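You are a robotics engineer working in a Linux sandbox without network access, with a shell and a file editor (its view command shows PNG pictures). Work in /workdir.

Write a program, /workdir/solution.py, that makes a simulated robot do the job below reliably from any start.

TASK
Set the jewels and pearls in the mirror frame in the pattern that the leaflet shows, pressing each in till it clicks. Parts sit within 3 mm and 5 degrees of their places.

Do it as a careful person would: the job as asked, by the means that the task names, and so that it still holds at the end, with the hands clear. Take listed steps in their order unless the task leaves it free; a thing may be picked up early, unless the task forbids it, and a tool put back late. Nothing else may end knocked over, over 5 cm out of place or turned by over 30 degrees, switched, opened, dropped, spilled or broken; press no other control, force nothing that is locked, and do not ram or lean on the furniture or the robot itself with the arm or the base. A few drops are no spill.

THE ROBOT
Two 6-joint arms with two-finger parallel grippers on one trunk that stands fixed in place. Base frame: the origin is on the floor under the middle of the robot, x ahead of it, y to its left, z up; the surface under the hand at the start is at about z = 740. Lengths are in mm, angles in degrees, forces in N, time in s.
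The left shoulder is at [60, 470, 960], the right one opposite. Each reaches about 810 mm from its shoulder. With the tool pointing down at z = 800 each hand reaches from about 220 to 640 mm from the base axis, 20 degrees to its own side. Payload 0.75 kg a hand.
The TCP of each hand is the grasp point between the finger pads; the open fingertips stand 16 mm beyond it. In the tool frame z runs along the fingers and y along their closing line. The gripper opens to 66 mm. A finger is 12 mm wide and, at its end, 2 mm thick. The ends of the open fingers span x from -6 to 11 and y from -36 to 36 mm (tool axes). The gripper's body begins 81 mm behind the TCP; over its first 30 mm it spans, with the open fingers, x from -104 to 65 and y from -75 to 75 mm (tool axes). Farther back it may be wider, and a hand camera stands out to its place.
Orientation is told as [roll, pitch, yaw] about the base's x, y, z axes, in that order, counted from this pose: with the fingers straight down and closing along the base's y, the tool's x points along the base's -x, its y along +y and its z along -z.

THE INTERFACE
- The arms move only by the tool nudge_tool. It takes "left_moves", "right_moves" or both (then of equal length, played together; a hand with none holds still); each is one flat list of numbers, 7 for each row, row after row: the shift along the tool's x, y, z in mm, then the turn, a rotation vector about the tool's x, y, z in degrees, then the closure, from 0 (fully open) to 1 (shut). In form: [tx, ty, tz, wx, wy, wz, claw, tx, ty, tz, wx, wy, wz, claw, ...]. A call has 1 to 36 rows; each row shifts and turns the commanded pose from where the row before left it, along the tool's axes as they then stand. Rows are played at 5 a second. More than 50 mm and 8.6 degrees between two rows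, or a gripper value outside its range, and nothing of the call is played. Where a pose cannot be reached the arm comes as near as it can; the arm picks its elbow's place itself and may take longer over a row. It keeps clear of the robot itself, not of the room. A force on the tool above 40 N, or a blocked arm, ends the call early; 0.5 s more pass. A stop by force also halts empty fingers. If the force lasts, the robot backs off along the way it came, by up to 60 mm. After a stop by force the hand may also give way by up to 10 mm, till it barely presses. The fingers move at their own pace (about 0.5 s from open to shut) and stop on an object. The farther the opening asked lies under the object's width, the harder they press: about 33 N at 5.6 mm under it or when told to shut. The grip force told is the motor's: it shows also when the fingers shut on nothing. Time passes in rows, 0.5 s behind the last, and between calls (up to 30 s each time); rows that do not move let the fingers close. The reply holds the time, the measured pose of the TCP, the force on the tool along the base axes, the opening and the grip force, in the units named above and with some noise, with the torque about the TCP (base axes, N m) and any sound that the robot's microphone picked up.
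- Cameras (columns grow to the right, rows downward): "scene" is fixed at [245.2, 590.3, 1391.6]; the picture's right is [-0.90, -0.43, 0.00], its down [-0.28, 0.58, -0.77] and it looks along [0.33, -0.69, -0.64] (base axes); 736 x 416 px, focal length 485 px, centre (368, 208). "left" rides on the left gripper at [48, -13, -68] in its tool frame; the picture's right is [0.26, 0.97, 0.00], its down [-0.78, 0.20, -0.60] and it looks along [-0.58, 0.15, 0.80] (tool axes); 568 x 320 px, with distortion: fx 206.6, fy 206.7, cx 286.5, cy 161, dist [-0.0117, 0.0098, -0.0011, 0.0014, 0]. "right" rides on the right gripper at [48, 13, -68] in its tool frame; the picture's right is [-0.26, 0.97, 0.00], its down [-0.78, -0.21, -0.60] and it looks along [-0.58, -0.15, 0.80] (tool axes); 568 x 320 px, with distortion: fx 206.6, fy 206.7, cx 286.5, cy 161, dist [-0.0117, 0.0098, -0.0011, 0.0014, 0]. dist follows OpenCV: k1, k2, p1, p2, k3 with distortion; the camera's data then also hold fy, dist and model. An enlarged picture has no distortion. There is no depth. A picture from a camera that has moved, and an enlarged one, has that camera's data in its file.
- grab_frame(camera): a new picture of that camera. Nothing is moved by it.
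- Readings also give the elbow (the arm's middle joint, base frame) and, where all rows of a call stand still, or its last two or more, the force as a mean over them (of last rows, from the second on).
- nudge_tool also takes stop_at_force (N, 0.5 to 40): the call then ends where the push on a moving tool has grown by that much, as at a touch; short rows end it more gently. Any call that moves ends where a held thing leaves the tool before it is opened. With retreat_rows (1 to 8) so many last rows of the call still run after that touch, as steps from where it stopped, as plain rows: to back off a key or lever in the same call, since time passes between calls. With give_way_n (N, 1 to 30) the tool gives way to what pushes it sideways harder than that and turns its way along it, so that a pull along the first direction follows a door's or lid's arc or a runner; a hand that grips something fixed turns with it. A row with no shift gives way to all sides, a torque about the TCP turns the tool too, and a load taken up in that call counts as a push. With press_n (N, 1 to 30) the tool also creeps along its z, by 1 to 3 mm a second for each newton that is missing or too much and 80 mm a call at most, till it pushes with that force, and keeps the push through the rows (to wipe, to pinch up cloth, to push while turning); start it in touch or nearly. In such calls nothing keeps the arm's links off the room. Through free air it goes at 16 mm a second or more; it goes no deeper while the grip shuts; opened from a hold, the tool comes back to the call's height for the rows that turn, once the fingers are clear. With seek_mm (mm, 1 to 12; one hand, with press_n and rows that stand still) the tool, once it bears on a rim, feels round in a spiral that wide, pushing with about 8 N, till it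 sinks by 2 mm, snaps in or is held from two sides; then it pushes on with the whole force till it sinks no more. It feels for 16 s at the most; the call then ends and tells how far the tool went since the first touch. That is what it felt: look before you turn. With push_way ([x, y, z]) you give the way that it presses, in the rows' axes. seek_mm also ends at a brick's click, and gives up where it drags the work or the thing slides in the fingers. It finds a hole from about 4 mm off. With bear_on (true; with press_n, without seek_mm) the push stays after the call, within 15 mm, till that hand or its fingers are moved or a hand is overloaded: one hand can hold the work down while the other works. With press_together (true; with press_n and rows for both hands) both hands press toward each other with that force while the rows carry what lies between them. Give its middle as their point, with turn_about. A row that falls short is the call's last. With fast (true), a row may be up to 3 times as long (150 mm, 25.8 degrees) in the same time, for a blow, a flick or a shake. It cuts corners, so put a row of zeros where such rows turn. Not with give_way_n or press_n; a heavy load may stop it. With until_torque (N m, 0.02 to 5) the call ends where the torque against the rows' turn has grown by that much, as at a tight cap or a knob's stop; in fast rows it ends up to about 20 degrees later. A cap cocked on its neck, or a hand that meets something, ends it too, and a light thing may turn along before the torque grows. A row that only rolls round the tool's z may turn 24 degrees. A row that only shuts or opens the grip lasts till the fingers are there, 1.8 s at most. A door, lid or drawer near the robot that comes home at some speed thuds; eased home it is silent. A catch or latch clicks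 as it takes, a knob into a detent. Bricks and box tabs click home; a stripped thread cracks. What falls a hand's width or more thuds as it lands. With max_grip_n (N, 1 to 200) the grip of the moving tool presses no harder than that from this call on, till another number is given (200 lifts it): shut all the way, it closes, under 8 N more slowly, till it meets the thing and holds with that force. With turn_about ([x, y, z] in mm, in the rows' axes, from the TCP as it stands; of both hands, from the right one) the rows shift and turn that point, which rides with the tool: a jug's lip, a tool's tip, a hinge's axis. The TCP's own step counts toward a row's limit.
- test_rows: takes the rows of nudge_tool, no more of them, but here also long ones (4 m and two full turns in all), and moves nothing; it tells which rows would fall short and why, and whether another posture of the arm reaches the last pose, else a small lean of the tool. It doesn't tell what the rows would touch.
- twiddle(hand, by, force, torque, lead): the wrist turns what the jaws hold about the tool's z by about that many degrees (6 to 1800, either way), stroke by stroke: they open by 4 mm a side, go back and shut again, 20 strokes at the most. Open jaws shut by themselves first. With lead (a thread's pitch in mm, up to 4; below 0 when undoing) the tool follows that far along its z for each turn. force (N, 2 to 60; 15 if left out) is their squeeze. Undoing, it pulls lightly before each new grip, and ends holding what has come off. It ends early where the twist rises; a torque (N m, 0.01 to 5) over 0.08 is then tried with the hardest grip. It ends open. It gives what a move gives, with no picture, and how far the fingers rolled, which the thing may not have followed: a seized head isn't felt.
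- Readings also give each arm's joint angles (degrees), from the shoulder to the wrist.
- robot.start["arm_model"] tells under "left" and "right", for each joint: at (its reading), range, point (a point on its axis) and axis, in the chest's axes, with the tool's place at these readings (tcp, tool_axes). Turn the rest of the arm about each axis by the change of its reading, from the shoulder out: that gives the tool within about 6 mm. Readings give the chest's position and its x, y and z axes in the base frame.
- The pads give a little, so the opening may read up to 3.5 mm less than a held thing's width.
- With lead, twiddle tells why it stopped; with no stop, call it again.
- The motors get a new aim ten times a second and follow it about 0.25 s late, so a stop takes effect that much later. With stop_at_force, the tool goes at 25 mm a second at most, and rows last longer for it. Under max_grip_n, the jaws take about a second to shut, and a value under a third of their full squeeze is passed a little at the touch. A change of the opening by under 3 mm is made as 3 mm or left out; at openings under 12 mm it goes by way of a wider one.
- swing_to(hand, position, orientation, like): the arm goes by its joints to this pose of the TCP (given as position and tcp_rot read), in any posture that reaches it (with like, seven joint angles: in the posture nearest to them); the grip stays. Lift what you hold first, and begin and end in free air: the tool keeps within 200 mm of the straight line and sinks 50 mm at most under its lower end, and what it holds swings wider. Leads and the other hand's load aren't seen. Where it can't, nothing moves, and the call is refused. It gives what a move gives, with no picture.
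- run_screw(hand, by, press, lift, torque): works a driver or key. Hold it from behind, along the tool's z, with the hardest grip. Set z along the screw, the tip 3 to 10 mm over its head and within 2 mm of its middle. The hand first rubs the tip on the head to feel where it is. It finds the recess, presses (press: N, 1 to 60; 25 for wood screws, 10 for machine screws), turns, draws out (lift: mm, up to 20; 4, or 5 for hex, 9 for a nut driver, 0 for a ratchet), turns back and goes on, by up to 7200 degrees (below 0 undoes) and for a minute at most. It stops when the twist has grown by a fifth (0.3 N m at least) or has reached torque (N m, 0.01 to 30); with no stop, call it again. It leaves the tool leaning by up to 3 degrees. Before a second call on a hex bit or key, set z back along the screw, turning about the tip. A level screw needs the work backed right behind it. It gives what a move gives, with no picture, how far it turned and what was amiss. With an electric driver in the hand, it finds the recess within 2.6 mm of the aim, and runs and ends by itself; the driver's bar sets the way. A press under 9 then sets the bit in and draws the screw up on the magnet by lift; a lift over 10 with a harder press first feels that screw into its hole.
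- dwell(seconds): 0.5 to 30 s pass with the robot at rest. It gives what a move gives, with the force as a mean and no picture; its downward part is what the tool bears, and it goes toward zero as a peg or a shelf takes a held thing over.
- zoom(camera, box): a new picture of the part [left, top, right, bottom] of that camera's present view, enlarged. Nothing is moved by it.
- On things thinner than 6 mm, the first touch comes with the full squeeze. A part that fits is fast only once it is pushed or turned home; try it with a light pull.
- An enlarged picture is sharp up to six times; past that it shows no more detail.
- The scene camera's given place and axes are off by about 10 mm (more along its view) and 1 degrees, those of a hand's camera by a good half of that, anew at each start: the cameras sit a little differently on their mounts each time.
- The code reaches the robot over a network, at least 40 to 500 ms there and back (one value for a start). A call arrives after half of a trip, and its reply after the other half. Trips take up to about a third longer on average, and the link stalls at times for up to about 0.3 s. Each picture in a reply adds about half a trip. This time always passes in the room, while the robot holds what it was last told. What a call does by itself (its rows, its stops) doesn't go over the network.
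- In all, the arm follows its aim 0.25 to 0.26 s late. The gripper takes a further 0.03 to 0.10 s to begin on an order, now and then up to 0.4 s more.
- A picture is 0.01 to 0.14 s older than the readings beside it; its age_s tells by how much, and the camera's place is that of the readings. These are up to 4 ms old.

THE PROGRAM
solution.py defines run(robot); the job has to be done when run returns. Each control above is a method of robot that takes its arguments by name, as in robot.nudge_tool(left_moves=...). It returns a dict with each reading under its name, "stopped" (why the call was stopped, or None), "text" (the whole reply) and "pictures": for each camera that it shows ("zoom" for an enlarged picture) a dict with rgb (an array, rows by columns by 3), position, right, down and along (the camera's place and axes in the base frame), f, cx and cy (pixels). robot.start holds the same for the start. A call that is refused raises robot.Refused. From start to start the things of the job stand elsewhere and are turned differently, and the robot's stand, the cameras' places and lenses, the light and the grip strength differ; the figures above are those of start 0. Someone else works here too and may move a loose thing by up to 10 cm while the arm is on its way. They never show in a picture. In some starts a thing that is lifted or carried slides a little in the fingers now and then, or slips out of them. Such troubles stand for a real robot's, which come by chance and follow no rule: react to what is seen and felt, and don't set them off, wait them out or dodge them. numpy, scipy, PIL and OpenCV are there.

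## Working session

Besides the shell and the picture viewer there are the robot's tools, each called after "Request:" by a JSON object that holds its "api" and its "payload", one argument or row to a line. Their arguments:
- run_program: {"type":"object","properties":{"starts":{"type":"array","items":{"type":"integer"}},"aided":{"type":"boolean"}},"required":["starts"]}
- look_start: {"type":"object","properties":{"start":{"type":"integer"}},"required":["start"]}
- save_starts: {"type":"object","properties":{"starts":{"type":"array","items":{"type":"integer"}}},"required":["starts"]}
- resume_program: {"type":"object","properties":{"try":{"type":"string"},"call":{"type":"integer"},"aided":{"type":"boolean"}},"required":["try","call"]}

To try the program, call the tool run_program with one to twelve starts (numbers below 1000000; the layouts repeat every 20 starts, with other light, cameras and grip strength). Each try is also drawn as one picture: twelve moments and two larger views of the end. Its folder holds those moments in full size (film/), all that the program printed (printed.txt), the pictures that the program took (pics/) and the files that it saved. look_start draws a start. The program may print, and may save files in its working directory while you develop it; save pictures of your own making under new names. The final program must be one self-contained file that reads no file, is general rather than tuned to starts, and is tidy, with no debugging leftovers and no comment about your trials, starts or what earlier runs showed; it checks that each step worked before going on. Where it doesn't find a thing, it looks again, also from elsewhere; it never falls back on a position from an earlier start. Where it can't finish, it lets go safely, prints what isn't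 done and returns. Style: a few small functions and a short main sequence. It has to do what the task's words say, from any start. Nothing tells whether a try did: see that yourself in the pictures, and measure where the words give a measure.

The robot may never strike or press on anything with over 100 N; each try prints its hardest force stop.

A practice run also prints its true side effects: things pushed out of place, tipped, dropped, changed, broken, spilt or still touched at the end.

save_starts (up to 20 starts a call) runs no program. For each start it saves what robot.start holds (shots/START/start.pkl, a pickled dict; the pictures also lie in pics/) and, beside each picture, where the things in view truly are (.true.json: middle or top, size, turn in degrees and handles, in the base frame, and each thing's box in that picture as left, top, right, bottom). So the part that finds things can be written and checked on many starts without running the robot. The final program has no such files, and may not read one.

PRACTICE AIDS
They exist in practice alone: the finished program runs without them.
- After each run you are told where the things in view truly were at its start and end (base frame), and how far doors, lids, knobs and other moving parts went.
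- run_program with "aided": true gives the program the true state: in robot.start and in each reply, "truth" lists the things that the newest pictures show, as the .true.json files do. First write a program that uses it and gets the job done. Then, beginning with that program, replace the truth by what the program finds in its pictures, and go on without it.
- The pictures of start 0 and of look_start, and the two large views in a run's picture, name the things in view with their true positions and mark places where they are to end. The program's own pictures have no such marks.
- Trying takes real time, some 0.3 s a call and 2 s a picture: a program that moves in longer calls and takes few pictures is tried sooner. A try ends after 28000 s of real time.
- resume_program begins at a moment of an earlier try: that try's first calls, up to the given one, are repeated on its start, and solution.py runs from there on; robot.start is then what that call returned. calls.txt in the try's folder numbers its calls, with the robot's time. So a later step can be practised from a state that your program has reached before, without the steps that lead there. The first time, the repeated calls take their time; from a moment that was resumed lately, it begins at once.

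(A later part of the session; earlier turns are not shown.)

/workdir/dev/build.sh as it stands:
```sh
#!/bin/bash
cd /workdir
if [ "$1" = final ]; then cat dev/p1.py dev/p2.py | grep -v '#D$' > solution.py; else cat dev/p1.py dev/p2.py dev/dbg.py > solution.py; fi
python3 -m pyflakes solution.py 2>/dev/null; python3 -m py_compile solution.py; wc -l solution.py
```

Request:
{"api": "run_program", "payload": {
  "starts": [205,206,207,208,209,210,211,212,213,214,215,216]
}}

```text
start 205: the program ran to its end; ended at 925 s after 647 calls; force stops 0; side effects: none; picture: runs/028_start205/film.png
truly, at the start (base frame, mm): square purple jewel middle [485.0, 215.0, 758.0], turned -90.0 degrees; dome pearl middle [615.0, -235.0, 759.0], turned -90.0 degrees; round pink jewel middle [485.0, 275.0, 758.0], turned -90.0 degrees; dome pearl middle [615.0, 275.0, 759.0], turned -90.0 degrees; square purple jewel middle [550.0, 155.0, 758.0], turned -90.0 degrees; round blue jewel middle [550.0, -175.0, 758.0], turned -90.0 degrees; round blue jewel middle [485.0, 155.0, 758.0], turned -90.0 degrees; dome pearl middle [550.0, 275.0, 759.0], turned -90.0 degrees; dome pearl middle [550.0, 215.0, 759.0], turned -90.0 degrees; round pink jewel middle [550.0, -295.0, 758.0], turned -90.0 degrees; round pink jewel middle [485.0, -295.0, 758.0], turned -90.0 degrees; square purple jewel middle [615.0, -295.0, 758.0], turned -90.0 degrees; round blue jewel middle [550.0, -235.0, 758.0], turned -90.0 degrees; dome pearl middle [615.0, 155.0, 759.0], turned -90.0 degrees; round blue jewel middle [485.0, -235.0, 758.0], turned -90.0 degrees; square purple jewel middle [615.0, 215.0, 758.0], turned -90.0 degrees
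truly, at the end (base frame, mm): square purple jewel middle [467.0, 51.0, 769.0], turned -174.0 degrees; dome pearl middle [637.0, -54.0, 770.0], turned -86.0 degrees; round pink jewel middle [507.0, 54.0, 769.0], turned -109.0 degrees; dome pearl middle [630.0, 26.0, 770.0], turned -109.0 degrees; square purple jewel middle [626.0, 65.0, 769.0], turned -85.0 degrees; round blue jewel middle [471.0, 11.0, 769.0], turned -72.0 degrees; round blue jewel middle [587.0, 62.0, 769.0], turned -91.0 degrees; dome pearl middle [474.0, -29.0, 770.0], turned -120.0 degrees; dome pearl middle [547.0, 58.0, 770.0], turned -102.0 degrees; round pink jewel middle [634.0, -14.0, 769.0], turned -96.0 degrees; round pink jewel middle [521.0, -105.0, 769.0], turned -65.0 degrees; square purple jewel middle [641.0, -94.0, 769.0], turned -84.0 degrees; round blue jewel middle [478.0, -69.0, 769.0], turned -72.0 degrees; dome pearl middle [561.0, -101.0, 770.0], turned -80.0 degrees; round blue jewel middle [601.0, -98.0, 769.0], turned -77.0 degrees; square purple jewel middle [482.0, -109.0, 769.0], turned -174.0 degrees
Every jewel has clicked in its place.

start 206: the program ran to its end; ended at 564 s after 315 calls; force stops 0; side effects: none; picture: runs/028_start206/film.png
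truly, at the start (base frame, mm): square purple jewel middle [485.0, 215.0, 758.0], turned -90.0 degrees; dome pearl middle [615.0, -235.0, 759.0], turned -90.0 degrees; round pink jewel middle [485.0, 275.0, 758.0], turned -90.0 degrees; dome pearl middle [615.0, 275.0, 759.0], turned -90.0 degrees; square purple jewel middle [550.0, 155.0, 758.0], turned -90.0 degrees; round blue jewel middle [550.0, -175.0, 758.0], turned -90.0 degrees; round blue jewel middle [485.0, 155.0, 758.0], turned -90.0 degrees; dome pearl middle [550.0, 275.0, 759.0], turned -90.0 degrees; dome pearl middle [550.0, 215.0, 759.0], turned -90.0 degrees; round pink jewel middle [550.0, -295.0, 758.0], turned -90.0 degrees; round pink jewel middle [485.0, -295.0, 758.0], turned -90.0 degrees; square purple jewel middle [615.0, -295.0, 758.0], turned -90.0 degrees; round blue jewel middle [550.0, -235.0, 758.0], turned -90.0 degrees; dome pearl middle [615.0, 155.0, 759.0], turned -90.0 degrees; round blue jewel middle [485.0, -235.0, 758.0], turned -90.0 degrees; square purple jewel middle [615.0, 215.0, 758.0], turned -90.0 degrees
truly, at the end (base frame, mm): square purple jewel middle [485.0, 215.0, 758.0], turned -90.0 degrees; dome pearl middle [615.0, -235.0, 759.0], turned -90.0 degrees; round pink jewel middle [485.0, 275.0, 758.0], turned -90.0 degrees; dome pearl middle [615.0, 275.0, 759.0], turned -90.0 degrees; square purple jewel middle [550.0, 155.0, 758.0], turned -90.0 degrees; round blue jewel middle [550.0, -175.0, 758.0], turned -90.0 degrees; round blue jewel middle [485.0, 155.0, 758.0], turned -90.0 degrees; dome pearl middle [550.0, 275.0, 759.0], turned -90.0 degrees; dome pearl middle [550.0, 215.0, 759.0], turned -90.0 degrees; round pink jewel middle [550.0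, -295.0, 758.0], turned -90.0 degrees; round pink jewel middle [485.0, -295.0, 758.0], turned -90.0 degrees; square purple jewel middle [645.0, -97.0, 769.0], turned -82.0 degrees; round blue jewel middle [550.0, -235.0, 758.0], turned -90.0 degrees; dome pearl middle [615.0, 155.0, 759.0], turned -90.0 degrees; round blue jewel middle [485.0, -235.0, 758.0], turned -90.0 degrees; square purple jewel middle [695.0, 167.0, 758.0], turned -91.0 degrees
Stopped: not every purple jewel could be set.
Not done: purple at (-2, -2), blue at (-2, -1), pearl at (-2, 0), blue at (-2, 1), purple at (-2, 2), pink at (-1, -2), pink at (-1, 2), pearl at (0, -2), pearl at (0, 2), blue at (1, -2), blue at (1, 2), pearl at (2, -1), pink at (2, 0), pearl at (2, 1), purple at (2, 2).

start 207: the program ran to its end; ended at 938 s after 659 calls; force stops 0; side effects: none; picture: runs/028_start207/film.png
truly, at the start (base frame, mm): square purple jewel middle [485.0, 215.0, 758.0], turned -90.0 degrees; dome pearl middle [615.0, -235.0, 759.0], turned -90.0 degrees; round pink jewel middle [485.0, 275.0, 758.0], turned -90.0 degrees; dome pearl middle [615.0, 275.0, 759.0], turned -90.0 degrees; square purple jewel middle [550.0, 155.0, 758.0], turned -90.0 degrees; round blue jewel middle [550.0, -175.0, 758.0], turned -90.0 degrees; round blue jewel middle [485.0, 155.0, 758.0], turned -90.0 degrees; dome pearl middle [550.0, 275.0, 759.0], turned -90.0 degrees; dome pearl middle [550.0, 215.0, 759.0], turned -90.0 degrees; round pink jewel middle [550.0, -295.0, 758.0], turned -90.0 degrees; round pink jewel middle [485.0, -295.0, 758.0], turned -90.0 degrees; square purple jewel middle [615.0, -295.0, 758.0], turned -90.0 degrees; round blue jewel middle [550.0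, -235.0, 758.0], turned -90.0 degrees; dome pearl middle [615.0, 155.0, 759.0], turned -90.0 degrees; round blue jewel middle [485.0, -235.0, 758.0], turned -90.0 degrees; square purple jewel middle [615.0, 215.0, 758.0], turned -90.0 degrees
truly, at the end (base frame, mm): square purple jewel middle [462.0, 42.0, 769.0], turned -174.0 degrees; dome pearl middle [633.0, -62.0, 770.0], turned -72.0 degrees; round pink jewel middle [502.0, 46.0, 769.0], turned -111.0 degrees; dome pearl middle [625.0, 17.0, 770.0], turned -110.0 degrees; square purple jewel middle [621.0, 57.0, 769.0], turned -84.0 degrees; round blue jewel middle [466.0, 2.0, 769.0], turned -73.0 degrees; round blue jewel middle [581.0, 53.0, 769.0], turned -91.0 degrees; dome pearl middle [542.0, 50.0, 770.0], turned -110.0 degrees; dome pearl middle [470.0, -38.0, 770.0], turned -129.0 degrees; round pink jewel middle [517.0, -113.0, 769.0], turned -62.0 degrees; round pink jewel middle [629.0, -22.0, 769.0], turned -116.0 degrees; square purple jewel middle [637.0, -102.0, 769.0], turned -84.0 degrees; round blue jewel middle [474.0, -78.0, 769.0], turned -72.0 degrees; dome pearl middle [557.0, -110.0, 770.0], turned -95.0 degrees; round blue jewel middle [597.0, -106.0, 769.0], turned -77.0 degrees; square purple jewel middle [477.0, -117.0, 769.0], turned -175.0 degrees
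Every jewel has clicked in its place.

start 208: the program ran to its end; ended at 917 s after 709 calls; force stops 1, the hardest at 40 N; side effects: none; picture: runs/028_start208/film.png
truly, at the start (base frame, mm): square purple jewel middle [485.0, 215.0, 758.0], turned -90.0 degrees; dome pearl middle [615.0, -235.0, 759.0], turned -90.0 degrees; round pink jewel middle [485.0, 275.0, 758.0], turned -90.0 degrees; dome pearl middle [615.0, 275.0, 759.0], turned -90.0 degrees; square purple jewel middle [550.0, 155.0, 758.0], turned -90.0 degrees; round blue jewel middle [550.0, -175.0, 758.0], turned -90.0 degrees; round blue jewel middle [485.0, 155.0, 758.0], turned -90.0 degrees; dome pearl middle [550.0, 275.0, 759.0], turned -90.0 degrees; dome pearl middle [550.0, 215.0, 759.0], turned -90.0 degrees; round pink jewel middle [550.0, -295.0, 758.0], turned -90.0 degrees; round pink jewel middle [485.0, -295.0, 758.0], turned -90.0 degrees; square purple jewel middle [615.0, -295.0, 758.0], turned -90.0 degrees; round blue jewel middle [550.0, -235.0, 758.0], turned -90.0 degrees; dome pearl middle [615.0, 155.0, 759.0], turned -90.0 degrees; round blue jewel middle [485.0, -235.0, 758.0], turned -90.0 degrees; square purple jewel middle [615.0, 215.0, 758.0], turned -90.0 degrees
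truly, at the end (base frame, mm): square purple jewel middle [453.0, 49.0, 769.0], turned -174.0 degrees; dome pearl middle [624.0, -55.0, 770.0], turned -69.0 degrees; round pink jewel middle [493.0, 53.0, 769.0], turned -111.0 degrees; dome pearl middle [617.0, 25.0, 770.0], turned -111.0 degrees; square purple jewel middle [469.0, -110.0, 769.0], turned -175.0 degrees; round blue jewel middle [457.0, 9.0, 769.0], turned -71.0 degrees; round blue jewel middle [573.0, 61.0, 769.0], turned -92.0 degrees; dome pearl middle [461.0, -31.0, 770.0], turned -126.0 degrees; dome pearl middle [533.0, 57.0, 770.0], turned -105.0 degrees; round pink jewel middle [620.0, -15.0, 769.0], turned -83.0 degrees; round pink jewel middle [509.0, -106.0, 769.0], turned -66.0 degrees; square purple jewel middle [628.0, -95.0, 769.0], turned -85.0 degrees; round blue jewel middle [465.0, -70.0, 769.0], turned -71.0 degrees; dome pearl middle [549.0, -102.0, 770.0], turned -82.0 degrees; round blue jewel middle [588.0, -99.0, 769.0], turned -79.0 degrees; square purple jewel middle [613.0, 65.0, 769.0], turned -85.0 degrees
Every jewel has clicked in its place.

start 209: the program ran to its end; ended at 974 s after 681 calls; force stops 0; side effects: none; picture: runs/028_start209/film.png
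truly, at the start (base frame, mm): square purple jewel middle [485.0, 215.0, 758.0], turned -90.0 degrees; dome pearl middle [615.0, -235.0, 759.0], turned -90.0 degrees; round pink jewel middle [485.0, 275.0, 758.0], turned -90.0 degrees; dome pearl middle [615.0, 275.0, 759.0], turned -90.0 degrees; square purple jewel middle [550.0, 155.0, 758.0], turned -90.0 degrees; round blue jewel middle [550.0, -175.0, 758.0], turned -90.0 degrees; round blue jewel middle [485.0, 155.0, 758.0], turned -90.0 degrees; dome pearl middle [550.0, 275.0, 759.0], turned -90.0 degrees; dome pearl middle [550.0, 215.0, 759.0], turned -90.0 degrees; round pink jewel middle [550.0, -295.0, 758.0], turned -90.0 degrees; round pink jewel middle [485.0, -295.0, 758.0], turned -90.0 degrees; square purple jewel middle [615.0, -295.0, 758.0], turned -90.0 degrees; round blue jewel middle [550.0, -235.0, 758.0], turned -90.0 degrees; dome pearl middle [615.0, 155.0, 759.0], turned -90.0 degrees; round blue jewel middle [485.0, -235.0, 758.0], turned -90.0 degrees; square purple jewel middle [615.0, 215.0, 758.0], turned -90.0 degrees
truly, at the end (base frame, mm): square purple jewel middle [463.0, 55.0, 769.0], turned -172.0 degrees; dome pearl middle [637.0, -44.0, 770.0], turned -86.0 degrees; round pink jewel middle [503.0, 60.0, 769.0], turned -110.0 degrees; dome pearl middle [627.0, 36.0, 770.0], turned -110.0 degrees; square purple jewel middle [622.0, 75.0, 769.0], turned -82.0 degrees; round blue jewel middle [603.0, -88.0, 769.0], turned -79.0 degrees; round blue jewel middle [582.0, 70.0, 769.0], turned -92.0 degrees; dome pearl middle [543.0, 65.0, 770.0], turned -110.0 degrees; dome pearl middle [474.0, -24.0, 770.0], turned -116.0 degrees; round pink jewel middle [632.0, -4.0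, 769.0], turned -110.0 degrees; round pink jewel middle [523.0, -99.0, 769.0], turned -65.0 degrees; square purple jewel middle [643.0, -83.0, 769.0], turned -83.0 degrees; round blue jewel middle [469.0, 15.0, 769.0], turned -66.0 degrees; dome pearl middle [563.0, -93.0, 770.0], turned -95.0 degrees; round blue jewel middle [479.0, -64.0, 769.0], turned -74.0 degrees; square purple jewel middle [484.0, -104.0, 769.0], turned -171.0 degrees
Every jewel has clicked in its place.

start 210: the program ran to its end; ended at 947 s after 708 calls; force stops 0; side effects: none; picture: runs/028_start210/film.png
truly, at the start (base frame, mm): square purple jewel middle [485.0, 215.0, 758.0], turned -90.0 degrees; dome pearl middle [615.0, -235.0, 759.0], turned -90.0 degrees; round pink jewel middle [485.0, 275.0, 758.0], turned -90.0 degrees; dome pearl middle [615.0, 275.0, 759.0], turned -90.0 degrees; square purple jewel middle [550.0, 155.0, 758.0], turned -90.0 degrees; round blue jewel middle [550.0, -175.0, 758.0], turned -90.0 degrees; round blue jewel middle [485.0, 155.0, 758.0], turned -90.0 degrees; dome pearl middle [550.0, 275.0, 759.0], turned -90.0 degrees; dome pearl middle [550.0, 215.0, 759.0], turned -90.0 degrees; round pink jewel middle [550.0, -295.0, 758.0], turned -90.0 degrees; round pink jewel middle [485.0, -295.0, 758.0], turned -90.0 degrees; square purple jewel middle [615.0, -295.0, 758.0], turned -90.0 degrees; round blue jewel middle [550.0, -235.0, 758.0], turned -90.0 degrees; dome pearl middle [615.0, 155.0, 759.0], turned -90.0 degrees; round blue jewel middle [485.0, -235.0, 758.0], turned -90.0 degrees; square purple jewel middle [615.0, 215.0, 758.0], turned -90.0 degrees
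truly, at the end (base frame, mm): square purple jewel middle [481.0, 57.0, 769.0], turned -180.0 degrees; dome pearl middle [642.0, -62.0, 770.0], turned -74.0 degrees; round pink jewel middle [521.0, 57.0, 769.0], turned -112.0 degrees; dome pearl middle [641.0, 18.0, 770.0], turned -113.0 degrees; square purple jewel middle [641.0, 58.0, 769.0], turned -89.0 degrees; round blue jewel middle [481.0, 17.0, 769.0], turned -73.0 degrees; round blue jewel middle [601.0, 58.0, 769.0], turned -93.0 degrees; dome pearl middle [561.0, 57.0, 770.0], turned -112.0 degrees; dome pearl middle [481.0, -23.0, 770.0], turned -118.0 degrees; round pink jewel middle [641.0, -22.0, 769.0], turned -114.0 degrees; round pink jewel middle [522.0, -103.0, 769.0], turned -69.0 degrees; square purple jewel middle [642.0, -102.0, 769.0], turned -89.0 degrees; round blue jewel middle [602.0, -102.0, 769.0], turned -80.0 degrees; dome pearl middle [562.0, -103.0, 770.0], turned -99.0 degrees; round blue jewel middle [482.0, -63.0, 769.0], turned -76.0 degrees; square purple jewel middle [482.0, -103.0, 769.0], turned -180.0 degrees
Every jewel has clicked in its place.

start 211: the program ran to its end; ended at 1139 s after 748 calls; force stops 0; side effects: none; picture: runs/028_start211/film.png
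truly, at the start (base frame, mm): square purple jewel middle [485.0, 215.0, 758.0], turned -90.0 degrees; dome pearl middle [615.0, -235.0, 759.0], turned -90.0 degrees; round pink jewel middle [485.0, 275.0, 758.0], turned -90.0 degrees; dome pearl middle [615.0, 275.0, 759.0], turned -90.0 degrees; square purple jewel middle [550.0, 155.0, 758.0], turned -90.0 degrees; round blue jewel middle [550.0, -175.0, 758.0], turned -90.0 degrees; round blue jewel middle [485.0, 155.0, 758.0], turned -90.0 degrees; dome pearl middle [550.0, 275.0, 759.0], turned -90.0 degrees; dome pearl middle [550.0, 215.0, 759.0], turned -90.0 degrees; round pink jewel middle [550.0, -295.0, 758.0], turned -90.0 degrees; round pink jewel middle [485.0, -295.0, 758.0], turned -90.0 degrees; square purple jewel middle [615.0, -295.0, 758.0], turned -90.0 degrees; round blue jewel middle [550.0, -235.0, 758.0], turned -90.0 degrees; dome pearl middle [615.0, 155.0, 759.0], turned -90.0 degrees; round blue jewel middle [485.0, -235.0, 758.0], turned -90.0 degrees; square purple jewel middle [615.0, 215.0, 758.0], turned -90.0 degrees
truly, at the end (base frame, mm): square purple jewel middle [454.0, 45.0, 769.0], turned -174.0 degrees; dome pearl middle [624.0, -61.0, 770.0], turned -67.0 degrees; round pink jewel middle [494.0, 48.0, 769.0], turned -116.0 degrees; dome pearl middle [617.0, 19.0, 770.0], turned -111.0 degrees; square purple jewel middle [468.0, -115.0, 769.0], turned -176.0 degrees; round blue jewel middle [550.0, -175.0, 758.0], turned -90.0 degrees; round blue jewel middle [485.0, 155.0, 758.0], turned -90.0 degrees; dome pearl middle [534.0, 52.0, 770.0], turned -113.0 degrees; dome pearl middle [461.0, -35.0, 770.0], turned -116.0 degrees; round pink jewel middle [508.0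, -111.0, 769.0], turned -63.0 degrees; round pink jewel middle [433.0, -344.0, 758.0], turned -115.0 degrees; square purple jewel middle [628.0, -100.0, 769.0], turned -84.0 degrees; round blue jewel middle [550.0, -235.0, 758.0], turned -90.0 degrees; dome pearl middle [548.0, -107.0, 770.0], turned -81.0 degrees; round blue jewel middle [485.0, -235.0, 758.0], turned -90.0 degrees; square purple jewel middle [614.0, 59.0, 769.0], turned -85.0 degrees
Stopped: not every pink jewel could be set.
Not done: blue at (-2, -1), blue at (-2, 1), blue at (1, -2), blue at (1, 2), pink at (2, 0).

start 212: the program ran to its end; ended at 996 s after 702 calls; force stops 0; side effects: none; picture: runs/028_start212/film.png
truly, at the start (base frame, mm): square purple jewel middle [485.0, 215.0, 758.0], turned -90.0 degrees; dome pearl middle [615.0, -235.0, 759.0], turned -90.0 degrees; round pink jewel middle [485.0, 275.0, 758.0], turned -90.0 degrees; dome pearl middle [615.0, 275.0, 759.0], turned -90.0 degrees; square purple jewel middle [550.0, 155.0, 758.0], turned -90.0 degrees; round blue jewel middle [550.0, -175.0, 758.0], turned -90.0 degrees; round blue jewel middle [485.0, 155.0, 758.0], turned -90.0 degrees; dome pearl middle [550.0, 275.0, 759.0], turned -90.0 degrees; dome pearl middle [550.0, 215.0, 759.0], turned -90.0 degrees; round pink jewel middle [550.0, -295.0, 758.0], turned -90.0 degrees; round pink jewel middle [485.0, -295.0, 758.0], turned -90.0 degrees; square purple jewel middle [615.0, -295.0, 758.0], turned -90.0 degrees; round blue jewel middle [550.0, -235.0, 758.0], turned -90.0 degrees; dome pearl middle [615.0, 155.0, 759.0], turned -90.0 degrees; round blue jewel middle [485.0, -235.0, 758.0], turned -90.0 degrees; square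 purple jewel middle [615.0, 215.0, 758.0], turned -90.0 degrees
truly, at the end (base frame, mm): square purple jewel middle [455.0, 50.0, 769.0], turned -173.0 degrees; dome pearl middle [626.0, -53.0, 770.0], turned -69.0 degrees; round pink jewel middle [495.0, 54.0, 769.0], turned -109.0 degrees; dome pearl middle [618.0, 27.0, 770.0], turned -109.0 degrees; square purple jewel middle [614.0, 67.0, 769.0], turned -84.0 degrees; round blue jewel middle [467.0, -69.0, 769.0], turned -77.0 degrees; round blue jewel middle [574.0, 63.0, 769.0], turned -90.0 degrees; dome pearl middle [463.0, -29.0, 770.0], turned -121.0 degrees; dome pearl middle [534.0, 58.0, 770.0], turned -104.0 degrees; round pink jewel middle [622.0, -13.0, 769.0], turned -96.0 degrees; round pink jewel middle [511.0, -105.0, 769.0], turned -64.0 degrees; square purple jewel middle [631.0, -92.0, 769.0], turned -84.0 degrees; round blue jewel middle [591.0, -97.0, 769.0], turned -73.0 degrees; dome pearl middle [551.0, -101.0, 770.0], turned -80.0 degrees; round blue jewel middle [459.0, 10.0, 769.0], turned -68.0 degrees; square purple jewel middle [471.0, -109.0, 769.0], turned -175.0 degrees
Every jewel has clicked in its place.

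start 213: the program ran to its end; ended at 1026 s after 734 calls; force stops 0; side effects: none; picture: runs/028_start213/film.png
truly, at the start (base frame, mm): square purple jewel middle [485.0, 215.0, 758.0], turned -90.0 degrees; dome pearl middle [615.0, -235.0, 759.0], turned -90.0 degrees; round pink jewel middle [485.0, 275.0, 758.0], turned -90.0 degrees; dome pearl middle [615.0, 275.0, 759.0], turned -90.0 degrees; square purple jewel middle [550.0, 155.0, 758.0], turned -90.0 degrees; round blue jewel middle [550.0, -175.0, 758.0], turned -90.0 degrees; round blue jewel middle [485.0, 155.0, 758.0], turned -90.0 degrees; dome pearl middle [550.0, 275.0, 759.0], turned -90.0 degrees; dome pearl middle [550.0, 215.0, 759.0], turned -90.0 degrees; round pink jewel middle [550.0, -295.0, 758.0], turned -90.0 degrees; round pink jewel middle [485.0, -295.0, 758.0], turned -90.0 degrees; square purple jewel middle [615.0, -295.0, 758.0], turned -90.0 degrees; round blue jewel middle [550.0, -235.0, 758.0], turned -90.0 degrees; dome pearl middle [615.0, 155.0, 759.0], turned -90.0 degrees; round blue jewel middle [485.0, -235.0, 758.0], turned -90.0 degrees; square purple jewel middle [615.0, 215.0, 758.0], turned -90.0 degrees
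truly, at the end (base frame, mm): square purple jewel middle [456.0, 51.0, 769.0], turned -172.0 degrees; dome pearl middle [631.0, -46.0, 770.0], turned -67.0 degrees; round pink jewel middle [496.0, 57.0, 769.0], turned -107.0 degrees; dome pearl middle [620.0, 33.0, 770.0], turned -108.0 degrees; square purple jewel middle [615.0, 73.0, 769.0], turned -82.0 degrees; round blue jewel middle [596.0, -91.0, 769.0], turned -78.0 degrees; round blue jewel middle [575.0, 67.0, 769.0], turned -89.0 degrees; dome pearl middle [467.0, -28.0, 770.0], turned -122.0 degrees; dome pearl middle [535.0, 62.0, 770.0], turned -102.0 degrees; round pink jewel middle [625.0, -6.0, 769.0], turned -98.0 degrees; round pink jewel middle [517.0, -102.0, 769.0], turned -61.0 degrees; square purple jewel middle [636.0, -86.0, 769.0], turned -83.0 degrees; round blue jewel middle [472.0, -67.0, 769.0], turned -71.0 degrees; dome pearl middle [557.0, -96.0, 770.0], turned -92.0 degrees; round blue jewel middle [461.0, 12.0, 769.0], turned -69.0 degrees; square purple jewel middle [477.0, -107.0, 769.0], turned -173.0 degrees
Every jewel has clicked in its place.

start 214: the program ran to its end; ended at 521 s after 344 calls; force stops 0; side effects: none; picture: runs/028_start214/film.png
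truly, at the start (base frame, mm): square purple jewel middle [485.0, 215.0, 758.0], turned -90.0 degrees; dome pearl middle [615.0, -235.0, 759.0], turned -90.0 degrees; round pink jewel middle [485.0, 275.0, 758.0], turned -90.0 degrees; dome pearl middle [615.0, 275.0, 759.0], turned -90.0 degrees; square purple jewel middle [550.0, 155.0, 758.0], turned -90.0 degrees; round blue jewel middle [550.0, -175.0, 758.0], turned -90.0 degrees; round blue jewel middle [485.0, 155.0, 758.0], turned -90.0 degrees; dome pearl middle [550.0, 275.0, 759.0], turned -90.0 degrees; dome pearl middle [550.0, 215.0, 759.0], turned -90.0 degrees; round pink jewel middle [550.0, -295.0, 758.0], turned -90.0 degrees; round pink jewel middle [485.0, -295.0, 758.0], turned -90.0 degrees; square purple jewel middle [615.0, -295.0, 758.0], turned -90.0 degrees; round blue jewel middle [550.0, -235.0, 758.0], turned -90.0 degrees; dome pearl middle [615.0, 155.0, 759.0], turned -90.0 degrees; round blue jewel middle [485.0, -235.0, 758.0], turned -90.0 degrees; square purple jewel middle [615.0, 215.0, 758.0], turned -90.0 degrees
truly, at the end (base frame, mm): square purple jewel middle [485.0, 215.0, 758.0], turned -90.0 degrees; dome pearl middle [615.0, -235.0, 759.0], turned -90.0 degrees; round pink jewel middle [485.0, 275.0, 758.0], turned -90.0 degrees; dome pearl middle [615.0, 275.0, 759.0], turned -90.0 degrees; square purple jewel middle [550.0, 155.0, 758.0], turned -90.0 degrees; round blue jewel middle [550.0, -175.0, 758.0], turned -90.0 degrees; round blue jewel middle [485.0, 155.0, 758.0], turned -90.0 degrees; dome pearl middle [550.0, 275.0, 759.0], turned -90.0 degrees; dome pearl middle [550.0, 215.0, 759.0], turned -90.0 degrees; round pink jewel middle [550.0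, -295.0, 758.0], turned -90.0 degrees; round pink jewel middle [485.0, -295.0, 758.0], turned -90.0 degrees; square purple jewel middle [615.0, -295.0, 758.0], turned -90.0 degrees; round blue jewel middle [550.0, -235.0, 758.0], turned -90.0 degrees; dome pearl middle [615.0, 155.0, 759.0], turned -90.0 degrees; round blue jewel middle [485.0, -235.0, 758.0], turned -90.0 degrees; square purple jewel middle [706.0, 182.0, 758.0], turned -91.0 degrees
Stopped: not every purple jewel could be set.
Not done: purple at (-2, -2), blue at (-2, -1), pearl at (-2, 0), blue at (-2, 1), purple at (-2, 2), pink at (-1, -2), pink at (-1, 2), pearl at (0, -2), pearl at (0, 2), blue at (1, -2), blue at (1, 2), purple at (2, -2), pearl at (2, -1), pink at (2, 0), pearl at (2, 1), purple at (2, 2).

start 215: the program ran to its end; ended at 957 s after 740 calls; force stops 0; side effects: none; picture: runs/028_start215/film.png
truly, at the start (base frame, mm): square purple jewel middle [485.0, 215.0, 758.0], turned -90.0 degrees; dome pearl middle [615.0, -235.0, 759.0], turned -90.0 degrees; round pink jewel middle [485.0, 275.0, 758.0], turned -90.0 degrees; dome pearl middle [615.0, 275.0, 759.0], turned -90.0 degrees; square purple jewel middle [550.0, 155.0, 758.0], turned -90.0 degrees; round blue jewel middle [550.0, -175.0, 758.0], turned -90.0 degrees; round blue jewel middle [485.0, 155.0, 758.0], turned -90.0 degrees; dome pearl middle [550.0, 275.0, 759.0], turned -90.0 degrees; dome pearl middle [550.0, 215.0, 759.0], turned -90.0 degrees; round pink jewel middle [550.0, -295.0, 758.0], turned -90.0 degrees; round pink jewel middle [485.0, -295.0, 758.0], turned -90.0 degrees; square purple jewel middle [615.0, -295.0, 758.0], turned -90.0 degrees; round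 blue jewel middle [550.0, -235.0, 758.0], turned -90.0 degrees; dome pearl middle [615.0, 155.0, 759.0], turned -90.0 degrees; round blue jewel middle [485.0, -235.0, 758.0], turned -90.0 degrees; square purple jewel middle [615.0, 215.0, 758.0], turned -90.0 degrees
truly, at the end (base frame, mm): square purple jewel middle [450.0, 54.0, 769.0], turned -172.0 degrees; dome pearl middle [624.0, -44.0, 770.0], turned -72.0 degrees; round pink jewel middle [489.0, 60.0, 769.0], turned -109.0 degrees; dome pearl middle [614.0, 35.0, 770.0], turned -109.0 degrees; square purple jewel middle [471.0, -104.0, 769.0], turned -174.0 degrees; round blue jewel middle [590.0, -89.0, 769.0], turned -79.0 degrees; round blue jewel middle [569.0, 70.0, 769.0], turned -90.0 degrees; dome pearl middle [460.0, -25.0, 770.0], turned -121.0 degrees; dome pearl middle [529.0, 65.0, 770.0], turned -104.0 degrees; round pink jewel middle [619.0, -4.0, 769.0], turned -118.0 degrees; round pink jewel middle [510.0, -99.0, 769.0], turned -63.0 degrees; square purple jewel middle [629.0, -84.0, 769.0], turned -82.0 degrees; round blue jewel middle [465.0, -65.0, 769.0], turned -70.0 degrees; dome pearl middle [550.0, -94.0, 770.0], turned -95.0 degrees; round blue jewel middle [455.0, 15.0, 769.0], turned -68.0 degrees; square purple jewel middle [608.0, 75.0, 769.0], turned -83.0 degrees
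Every jewel has clicked in its place.

start 216: the program ran to its end; ended at 1012 s after 660 calls; force stops 0; side effects: none; picture: runs/028_start216/film.png
truly, at the start (base frame, mm): square purple jewel middle [485.0, 215.0, 758.0], turned -90.0 degrees; dome pearl middle [615.0, -235.0, 759.0], turned -90.0 degrees; round pink jewel middle [485.0, 275.0, 758.0], turned -90.0 degrees; dome pearl middle [615.0, 275.0, 759.0], turned -90.0 degrees; square purple jewel middle [550.0, 155.0, 758.0], turned -90.0 degrees; round blue jewel middle [550.0, -175.0, 758.0], turned -90.0 degrees; round blue jewel middle [485.0, 155.0, 758.0], turned -90.0 degrees; dome pearl middle [550.0, 275.0, 759.0], turned -90.0 degrees; dome pearl middle [550.0, 215.0, 759.0], turned -90.0 degrees; round pink jewel middle [550.0, -295.0, 758.0], turned -90.0 degrees; round pink jewel middle [485.0, -295.0, 758.0], turned -90.0 degrees; square purple jewel middle [615.0, -295.0, 758.0], turned -90.0 degrees; round blue jewel middle [550.0, -235.0, 758.0], turned -90.0 degrees; dome pearl middle [615.0, 155.0, 759.0], turned -90.0 degrees; round blue jewel middle [485.0, -235.0, 758.0], turned -90.0 degrees; square purple jewel middle [615.0, 215.0, 758.0], turned -90.0 degrees
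truly, at the end (base frame, mm): square purple jewel middle [475.0, 58.0, 769.0], turned -175.0 degrees; dome pearl middle [644.0, -49.0, 770.0], turned -87.0 degrees; round pink jewel middle [640.0, -10.0, 769.0], turned -61.0 degrees; dome pearl middle [637.0, 30.0, 770.0], turned -113.0 degrees; square purple jewel middle [634.0, 70.0, 769.0], turned -86.0 degrees; round blue jewel middle [607.0, -92.0, 769.0], turned -82.0 degrees; round blue jewel middle [594.0, 67.0, 769.0], turned -93.0 degrees; dome pearl middle [481.0, -22.0, 770.0], turned -125.0 degrees; dome pearl middle [555.0, 64.0, 770.0], turned -106.0 degrees; round pink jewel middle [515.0, 61.0, 769.0], turned -116.0 degrees; round pink jewel middle [527.0, -99.0, 769.0], turned -68.0 degrees; square purple jewel middle [647.0, -89.0, 769.0], turned -86.0 degrees; round blue jewel middle [478.0, 18.0, 769.0], turned -66.0 degrees; dome pearl middle [567.0, -95.0, 770.0], turned -82.0 degrees; round blue jewel middle [484.0, -62.0, 769.0], turned -75.0 degrees; square purple jewel middle [487.0, -102.0, 769.0], turned -176.0 degrees
Every jewel has clicked in its place.
```

```bash
cd /workdir; dev/build.sh
```

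```text
1422 solution.py
```

View /workdir/runs/028_start214/film.png

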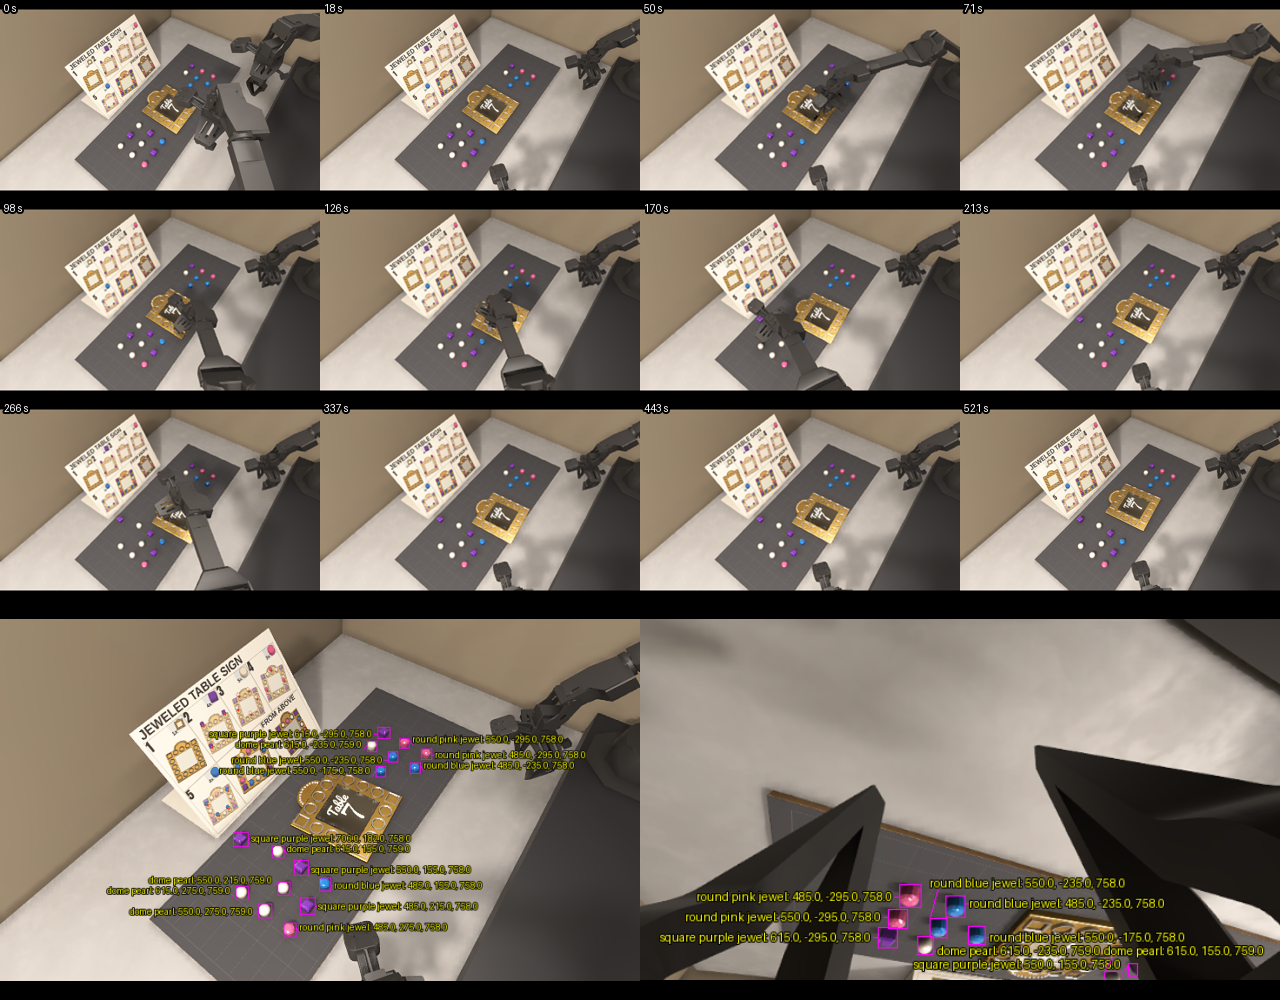

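View /workdir/runs/028_start211/film.png

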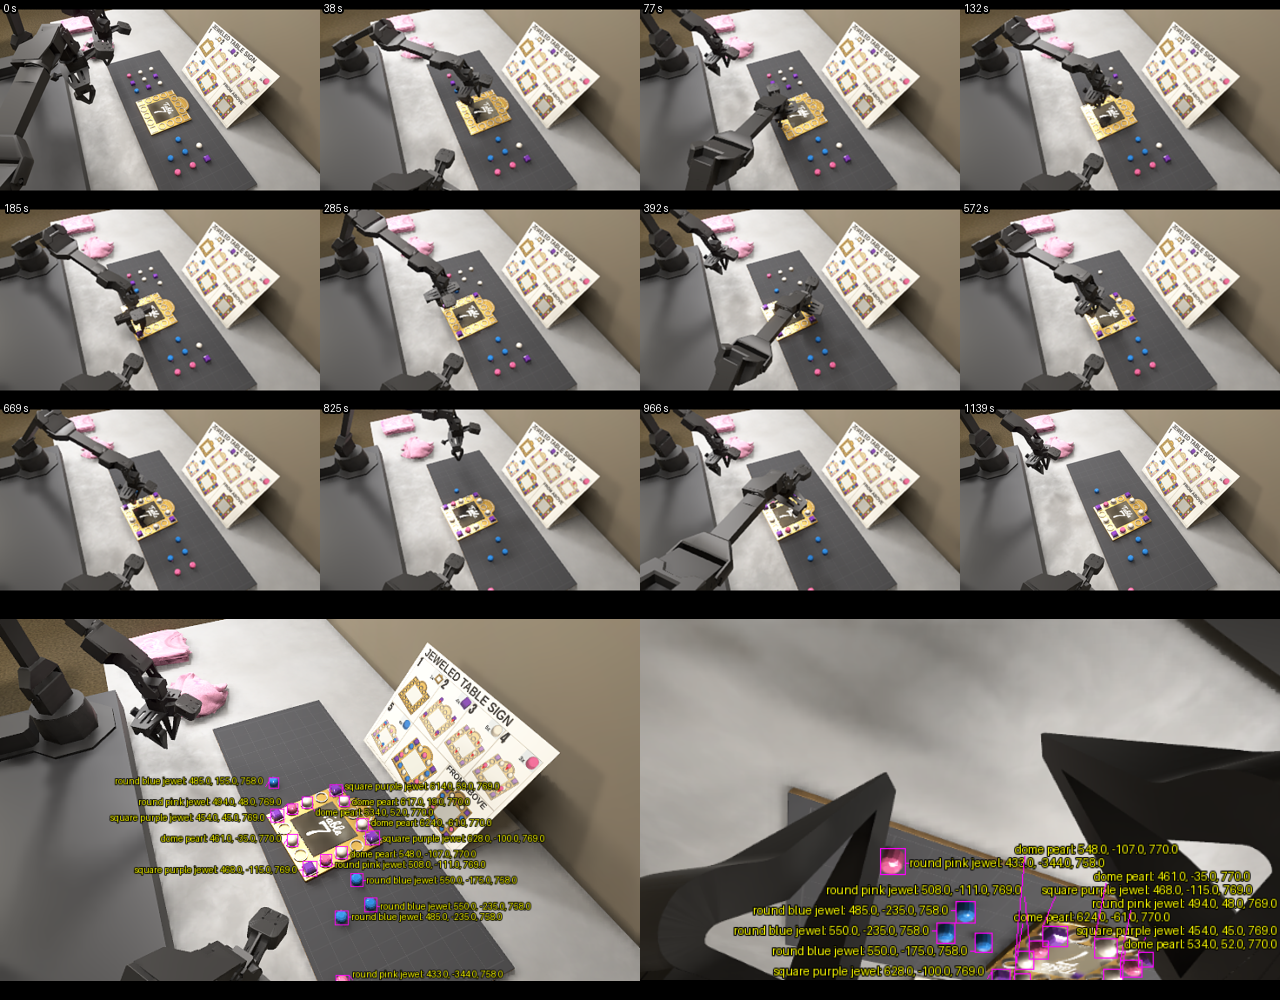

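Request:
{"api": "run_program", "payload": {
  "starts": [206,211,214],
  "aided": true
}}

```text
start 206: the program ran to its end; ended at 1196 s after 761 calls; force stops 0; side effects: none; picture: runs/029_start206/film.png
truly, at the start (base frame, mm): square purple jewel middle [485.0, 215.0, 758.0], turned -90.0 degrees; dome pearl middle [615.0, -235.0, 759.0], turned -90.0 degrees; round pink jewel middle [485.0, 275.0, 758.0], turned -90.0 degrees; dome pearl middle [615.0, 275.0, 759.0], turned -90.0 degrees; square purple jewel middle [550.0, 155.0, 758.0], turned -90.0 degrees; round blue jewel middle [550.0, -175.0, 758.0], turned -90.0 degrees; round blue jewel middle [485.0, 155.0, 758.0], turned -90.0 degrees; dome pearl middle [550.0, 275.0, 759.0], turned -90.0 degrees; dome pearl middle [550.0, 215.0, 759.0], turned -90.0 degrees; round pink jewel middle [550.0, -295.0, 758.0], turned -90.0 degrees; round pink jewel middle [485.0, -295.0, 758.0], turned -90.0 degrees; square purple jewel middle [615.0, -295.0, 758.0], turned -90.0 degrees; round blue jewel middle [550.0, -235.0, 758.0], turned -90.0 degrees; dome pearl middle [615.0, 155.0, 759.0], turned -90.0 degrees; round blue jewel middle [485.0, -235.0, 758.0], turned -90.0 degrees; square purple jewel middle [615.0, 215.0, 758.0], turned -90.0 degrees
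truly, at the end (base frame, mm): square purple jewel middle [483.0, 66.0, 769.0], turned 177.0 degrees; dome pearl middle [637.0, -63.0, 770.0], turned -60.0 degrees; round pink jewel middle [523.0, 64.0, 769.0], turned -118.0 degrees; dome pearl middle [641.0, 17.0, 770.0], turned -118.0 degrees; square purple jewel middle [643.0, 57.0, 769.0], turned -93.0 degrees; round blue jewel middle [481.0, 26.0, 769.0], turned -71.0 degrees; round blue jewel middle [603.0, 59.0, 769.0], turned -99.0 degrees; dome pearl middle [479.0, -14.0, 770.0], turned -129.0 degrees; dome pearl middle [563.0, 61.0, 770.0], turned -111.0 degrees; round pink jewel middle [639.0, -23.0, 769.0], turned -118.0 degrees; round pink jewel middle [515.0, -96.0, 769.0], turned -73.0 degrees; square purple jewel middle [635.0, -103.0, 769.0], turned -93.0 degrees; round blue jewel middle [595.0, -100.0, 769.0], turned -80.0 degrees; dome pearl middle [555.0, -98.0, 770.0], turned -89.0 degrees; round blue jewel middle [477.0, -54.0, 769.0], turned -74.0 degrees; square purple jewel middle [475.0, -94.0, 769.0], turned 175.0 degrees
Every jewel has clicked in its place.

start 211: the program ran to its end; ended at 1158 s after 834 calls; force stops 0; side effects: none; picture: runs/029_start211/film.png
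truly, at the start (base frame, mm): square purple jewel middle [485.0, 215.0, 758.0], turned -90.0 degrees; dome pearl middle [615.0, -235.0, 759.0], turned -90.0 degrees; round pink jewel middle [485.0, 275.0, 758.0], turned -90.0 degrees; dome pearl middle [615.0, 275.0, 759.0], turned -90.0 degrees; square purple jewel middle [550.0, 155.0, 758.0], turned -90.0 degrees; round blue jewel middle [550.0, -175.0, 758.0], turned -90.0 degrees; round blue jewel middle [485.0, 155.0, 758.0], turned -90.0 degrees; dome pearl middle [550.0, 275.0, 759.0], turned -90.0 degrees; dome pearl middle [550.0, 215.0, 759.0], turned -90.0 degrees; round pink jewel middle [550.0, -295.0, 758.0], turned -90.0 degrees; round pink jewel middle [485.0, -295.0, 758.0], turned -90.0 degrees; square purple jewel middle [615.0, -295.0, 758.0], turned -90.0 degrees; round blue jewel middle [550.0, -235.0, 758.0], turned -90.0 degrees; dome pearl middle [615.0, 155.0, 759.0], turned -90.0 degrees; round blue jewel middle [485.0, -235.0, 758.0], turned -90.0 degrees; square purple jewel middle [615.0, 215.0, 758.0], turned -90.0 degrees
truly, at the end (base frame, mm): square purple jewel middle [456.0, 49.0, 769.0], turned -176.0 degrees; dome pearl middle [623.0, -61.0, 770.0], turned -55.0 degrees; round pink jewel middle [496.0, 51.0, 769.0], turned -112.0 degrees; dome pearl middle [618.0, 19.0, 770.0], turned -111.0 degrees; square purple jewel middle [466.0, -111.0, 769.0], turned -178.0 degrees; round blue jewel middle [586.0, -104.0, 769.0], turned -82.0 degrees; round blue jewel middle [576.0, 56.0, 769.0], turned -92.0 degrees; dome pearl middle [536.0, 54.0, 770.0], turned -117.0 degrees; dome pearl middle [461.0, -31.0, 770.0], turned -116.0 degrees; round pink jewel middle [621.0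, -21.0, 769.0], turned -121.0 degrees; round pink jewel middle [506.0, -109.0, 769.0], turned -65.0 degrees; square purple jewel middle [626.0, -101.0, 769.0], turned -86.0 degrees; round blue jewel middle [463.0, -71.0, 769.0], turned -61.0 degrees; dome pearl middle [546.0, -106.0, 770.0], turned -81.0 degrees; round blue jewel middle [458.0, 9.0, 769.0], turned -69.0 degrees; square purple jewel middle [615.0, 59.0, 769.0], turned -87.0 degrees
Every jewel has clicked in its place.

start 214: the program ran to its end; ended at 1051 s after 784 calls; force stops 0; side effects: none; picture: runs/029_start214/film.png
truly, at the start (base frame, mm): square purple jewel middle [485.0, 215.0, 758.0], turned -90.0 degrees; dome pearl middle [615.0, -235.0, 759.0], turned -90.0 degrees; round pink jewel middle [485.0, 275.0, 758.0], turned -90.0 degrees; dome pearl middle [615.0, 275.0, 759.0], turned -90.0 degrees; square purple jewel middle [550.0, 155.0, 758.0], turned -90.0 degrees; round blue jewel middle [550.0, -175.0, 758.0], turned -90.0 degrees; round blue jewel middle [485.0, 155.0, 758.0], turned -90.0 degrees; dome pearl middle [550.0, 275.0, 759.0], turned -90.0 degrees; dome pearl middle [550.0, 215.0, 759.0], turned -90.0 degrees; round pink jewel middle [550.0, -295.0, 758.0], turned -90.0 degrees; round pink jewel middle [485.0, -295.0, 758.0], turned -90.0 degrees; square purple jewel middle [615.0, -295.0, 758.0], turned -90.0 degrees; round blue jewel middle [550.0, -235.0, 758.0], turned -90.0 degrees; dome pearl middle [615.0, 155.0, 759.0], turned -90.0 degrees; round blue jewel middle [485.0, -235.0, 758.0], turned -90.0 degrees; square purple jewel middle [615.0, 215.0, 758.0], turned -90.0 degrees
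truly, at the end (base frame, mm): square purple jewel middle [463.0, 46.0, 769.0], turned -172.0 degrees; dome pearl middle [637.0, -53.0, 770.0], turned -91.0 degrees; round pink jewel middle [502.0, 51.0, 769.0], turned -110.0 degrees; dome pearl middle [627.0, 27.0, 770.0], turned -110.0 degrees; square purple jewel middle [483.0, -112.0, 769.0], turned -172.0 degrees; round blue jewel middle [602.0, -97.0, 769.0], turned -79.0 degrees; round blue jewel middle [582.0, 61.0, 769.0], turned -86.0 degrees; dome pearl middle [473.0, -33.0, 770.0], turned -122.0 degrees; dome pearl middle [542.0, 56.0, 770.0], turned -116.0 degrees; round pink jewel middle [632.0, -13.0, 769.0], turned -119.0 degrees; round pink jewel middle [523.0, -107.0, 769.0], turned -65.0 degrees; square purple jewel middle [642.0, -92.0, 769.0], turned -85.0 degrees; round blue jewel middle [478.0, -73.0, 769.0], turned -71.0 degrees; dome pearl middle [562.0, -102.0, 770.0], turned -80.0 degrees; round blue jewel middle [468.0, 7.0, 769.0], turned -70.0 degrees; square purple jewel middle [621.0, 67.0, 769.0], turned -82.0 degrees
Every jewel has clicked in its place.
```

```bash
cd /workdir; for s in 206 211 214; do echo "== $s"; grep -v '^\.' runs/029_start$s/out.txt | grep -E '^LOST|=====|^take' | cut -c1-150 | grep -B2 -A5 -E '^LOST|aside' | head -40; done; ls dev; ls shots | head -30
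```

```text
== 206
== 211
===== left purple [544.7 169.1] (-2, -2)
take purple 52.28 (26 az1 t26) (26 az-87 t26)
LOST purp(485,215,758 y-90 t0) pear(615,-235,759 y-90 t0) pink(485,275,758 y-90 t0) pear(615,275,759 y-90 t0) purp(585,181,758 y-91 t0) blue(550,-175,
===== left purple [581.6 196.6] (-2, -2)
take purple 51.97 (26 az-0 t26) (26 az-87 t26)
===== left purple [614.2 223.4] (2, 2)
take purple 42.25 (21 az0 t22) (22 az3 t22)
===== left purple [478.5 231.8] (-2, 2)
== 214
base.py
blk.sh
build.sh
c0.py
cal.py
chk.py
dbg.py
drop.py
e1.py
e2.py
e3.py
e4.py
e5.py
e6.py
m1.py
m10.py
m11.py
m12.py
m13.py
m14.py
m15.py
m16.py
m17.py
m18.py
m19.py
m2.py
m20.py
m21.py
m22.py
m23.py
m24.py
m25.py
m26.py
m27.py
m28.py
m29.py
m3.py
m30.py
m31.py
m32.py
m33.py
m34.py
m35.py
m36.py
m37.py
m38.py
m39.py
m4.py
m5.py
m6.py
m7.py
m8.py
m9.py
mont.py
off.py
p1.py
p1_018.py
p2.py
p2_018.py
solution_debug_024.py
solution_final_025.py
sum.py
t1.py
t2.py
t3.py
t4.py
t5.py
t6.py
t7.py
t8.py
t9.py
t_aside.py
ut.py
v0.py
0
1
10
11
12
13
14
15
16
17
18
19
2
3
4
5
6
7
8
9
```

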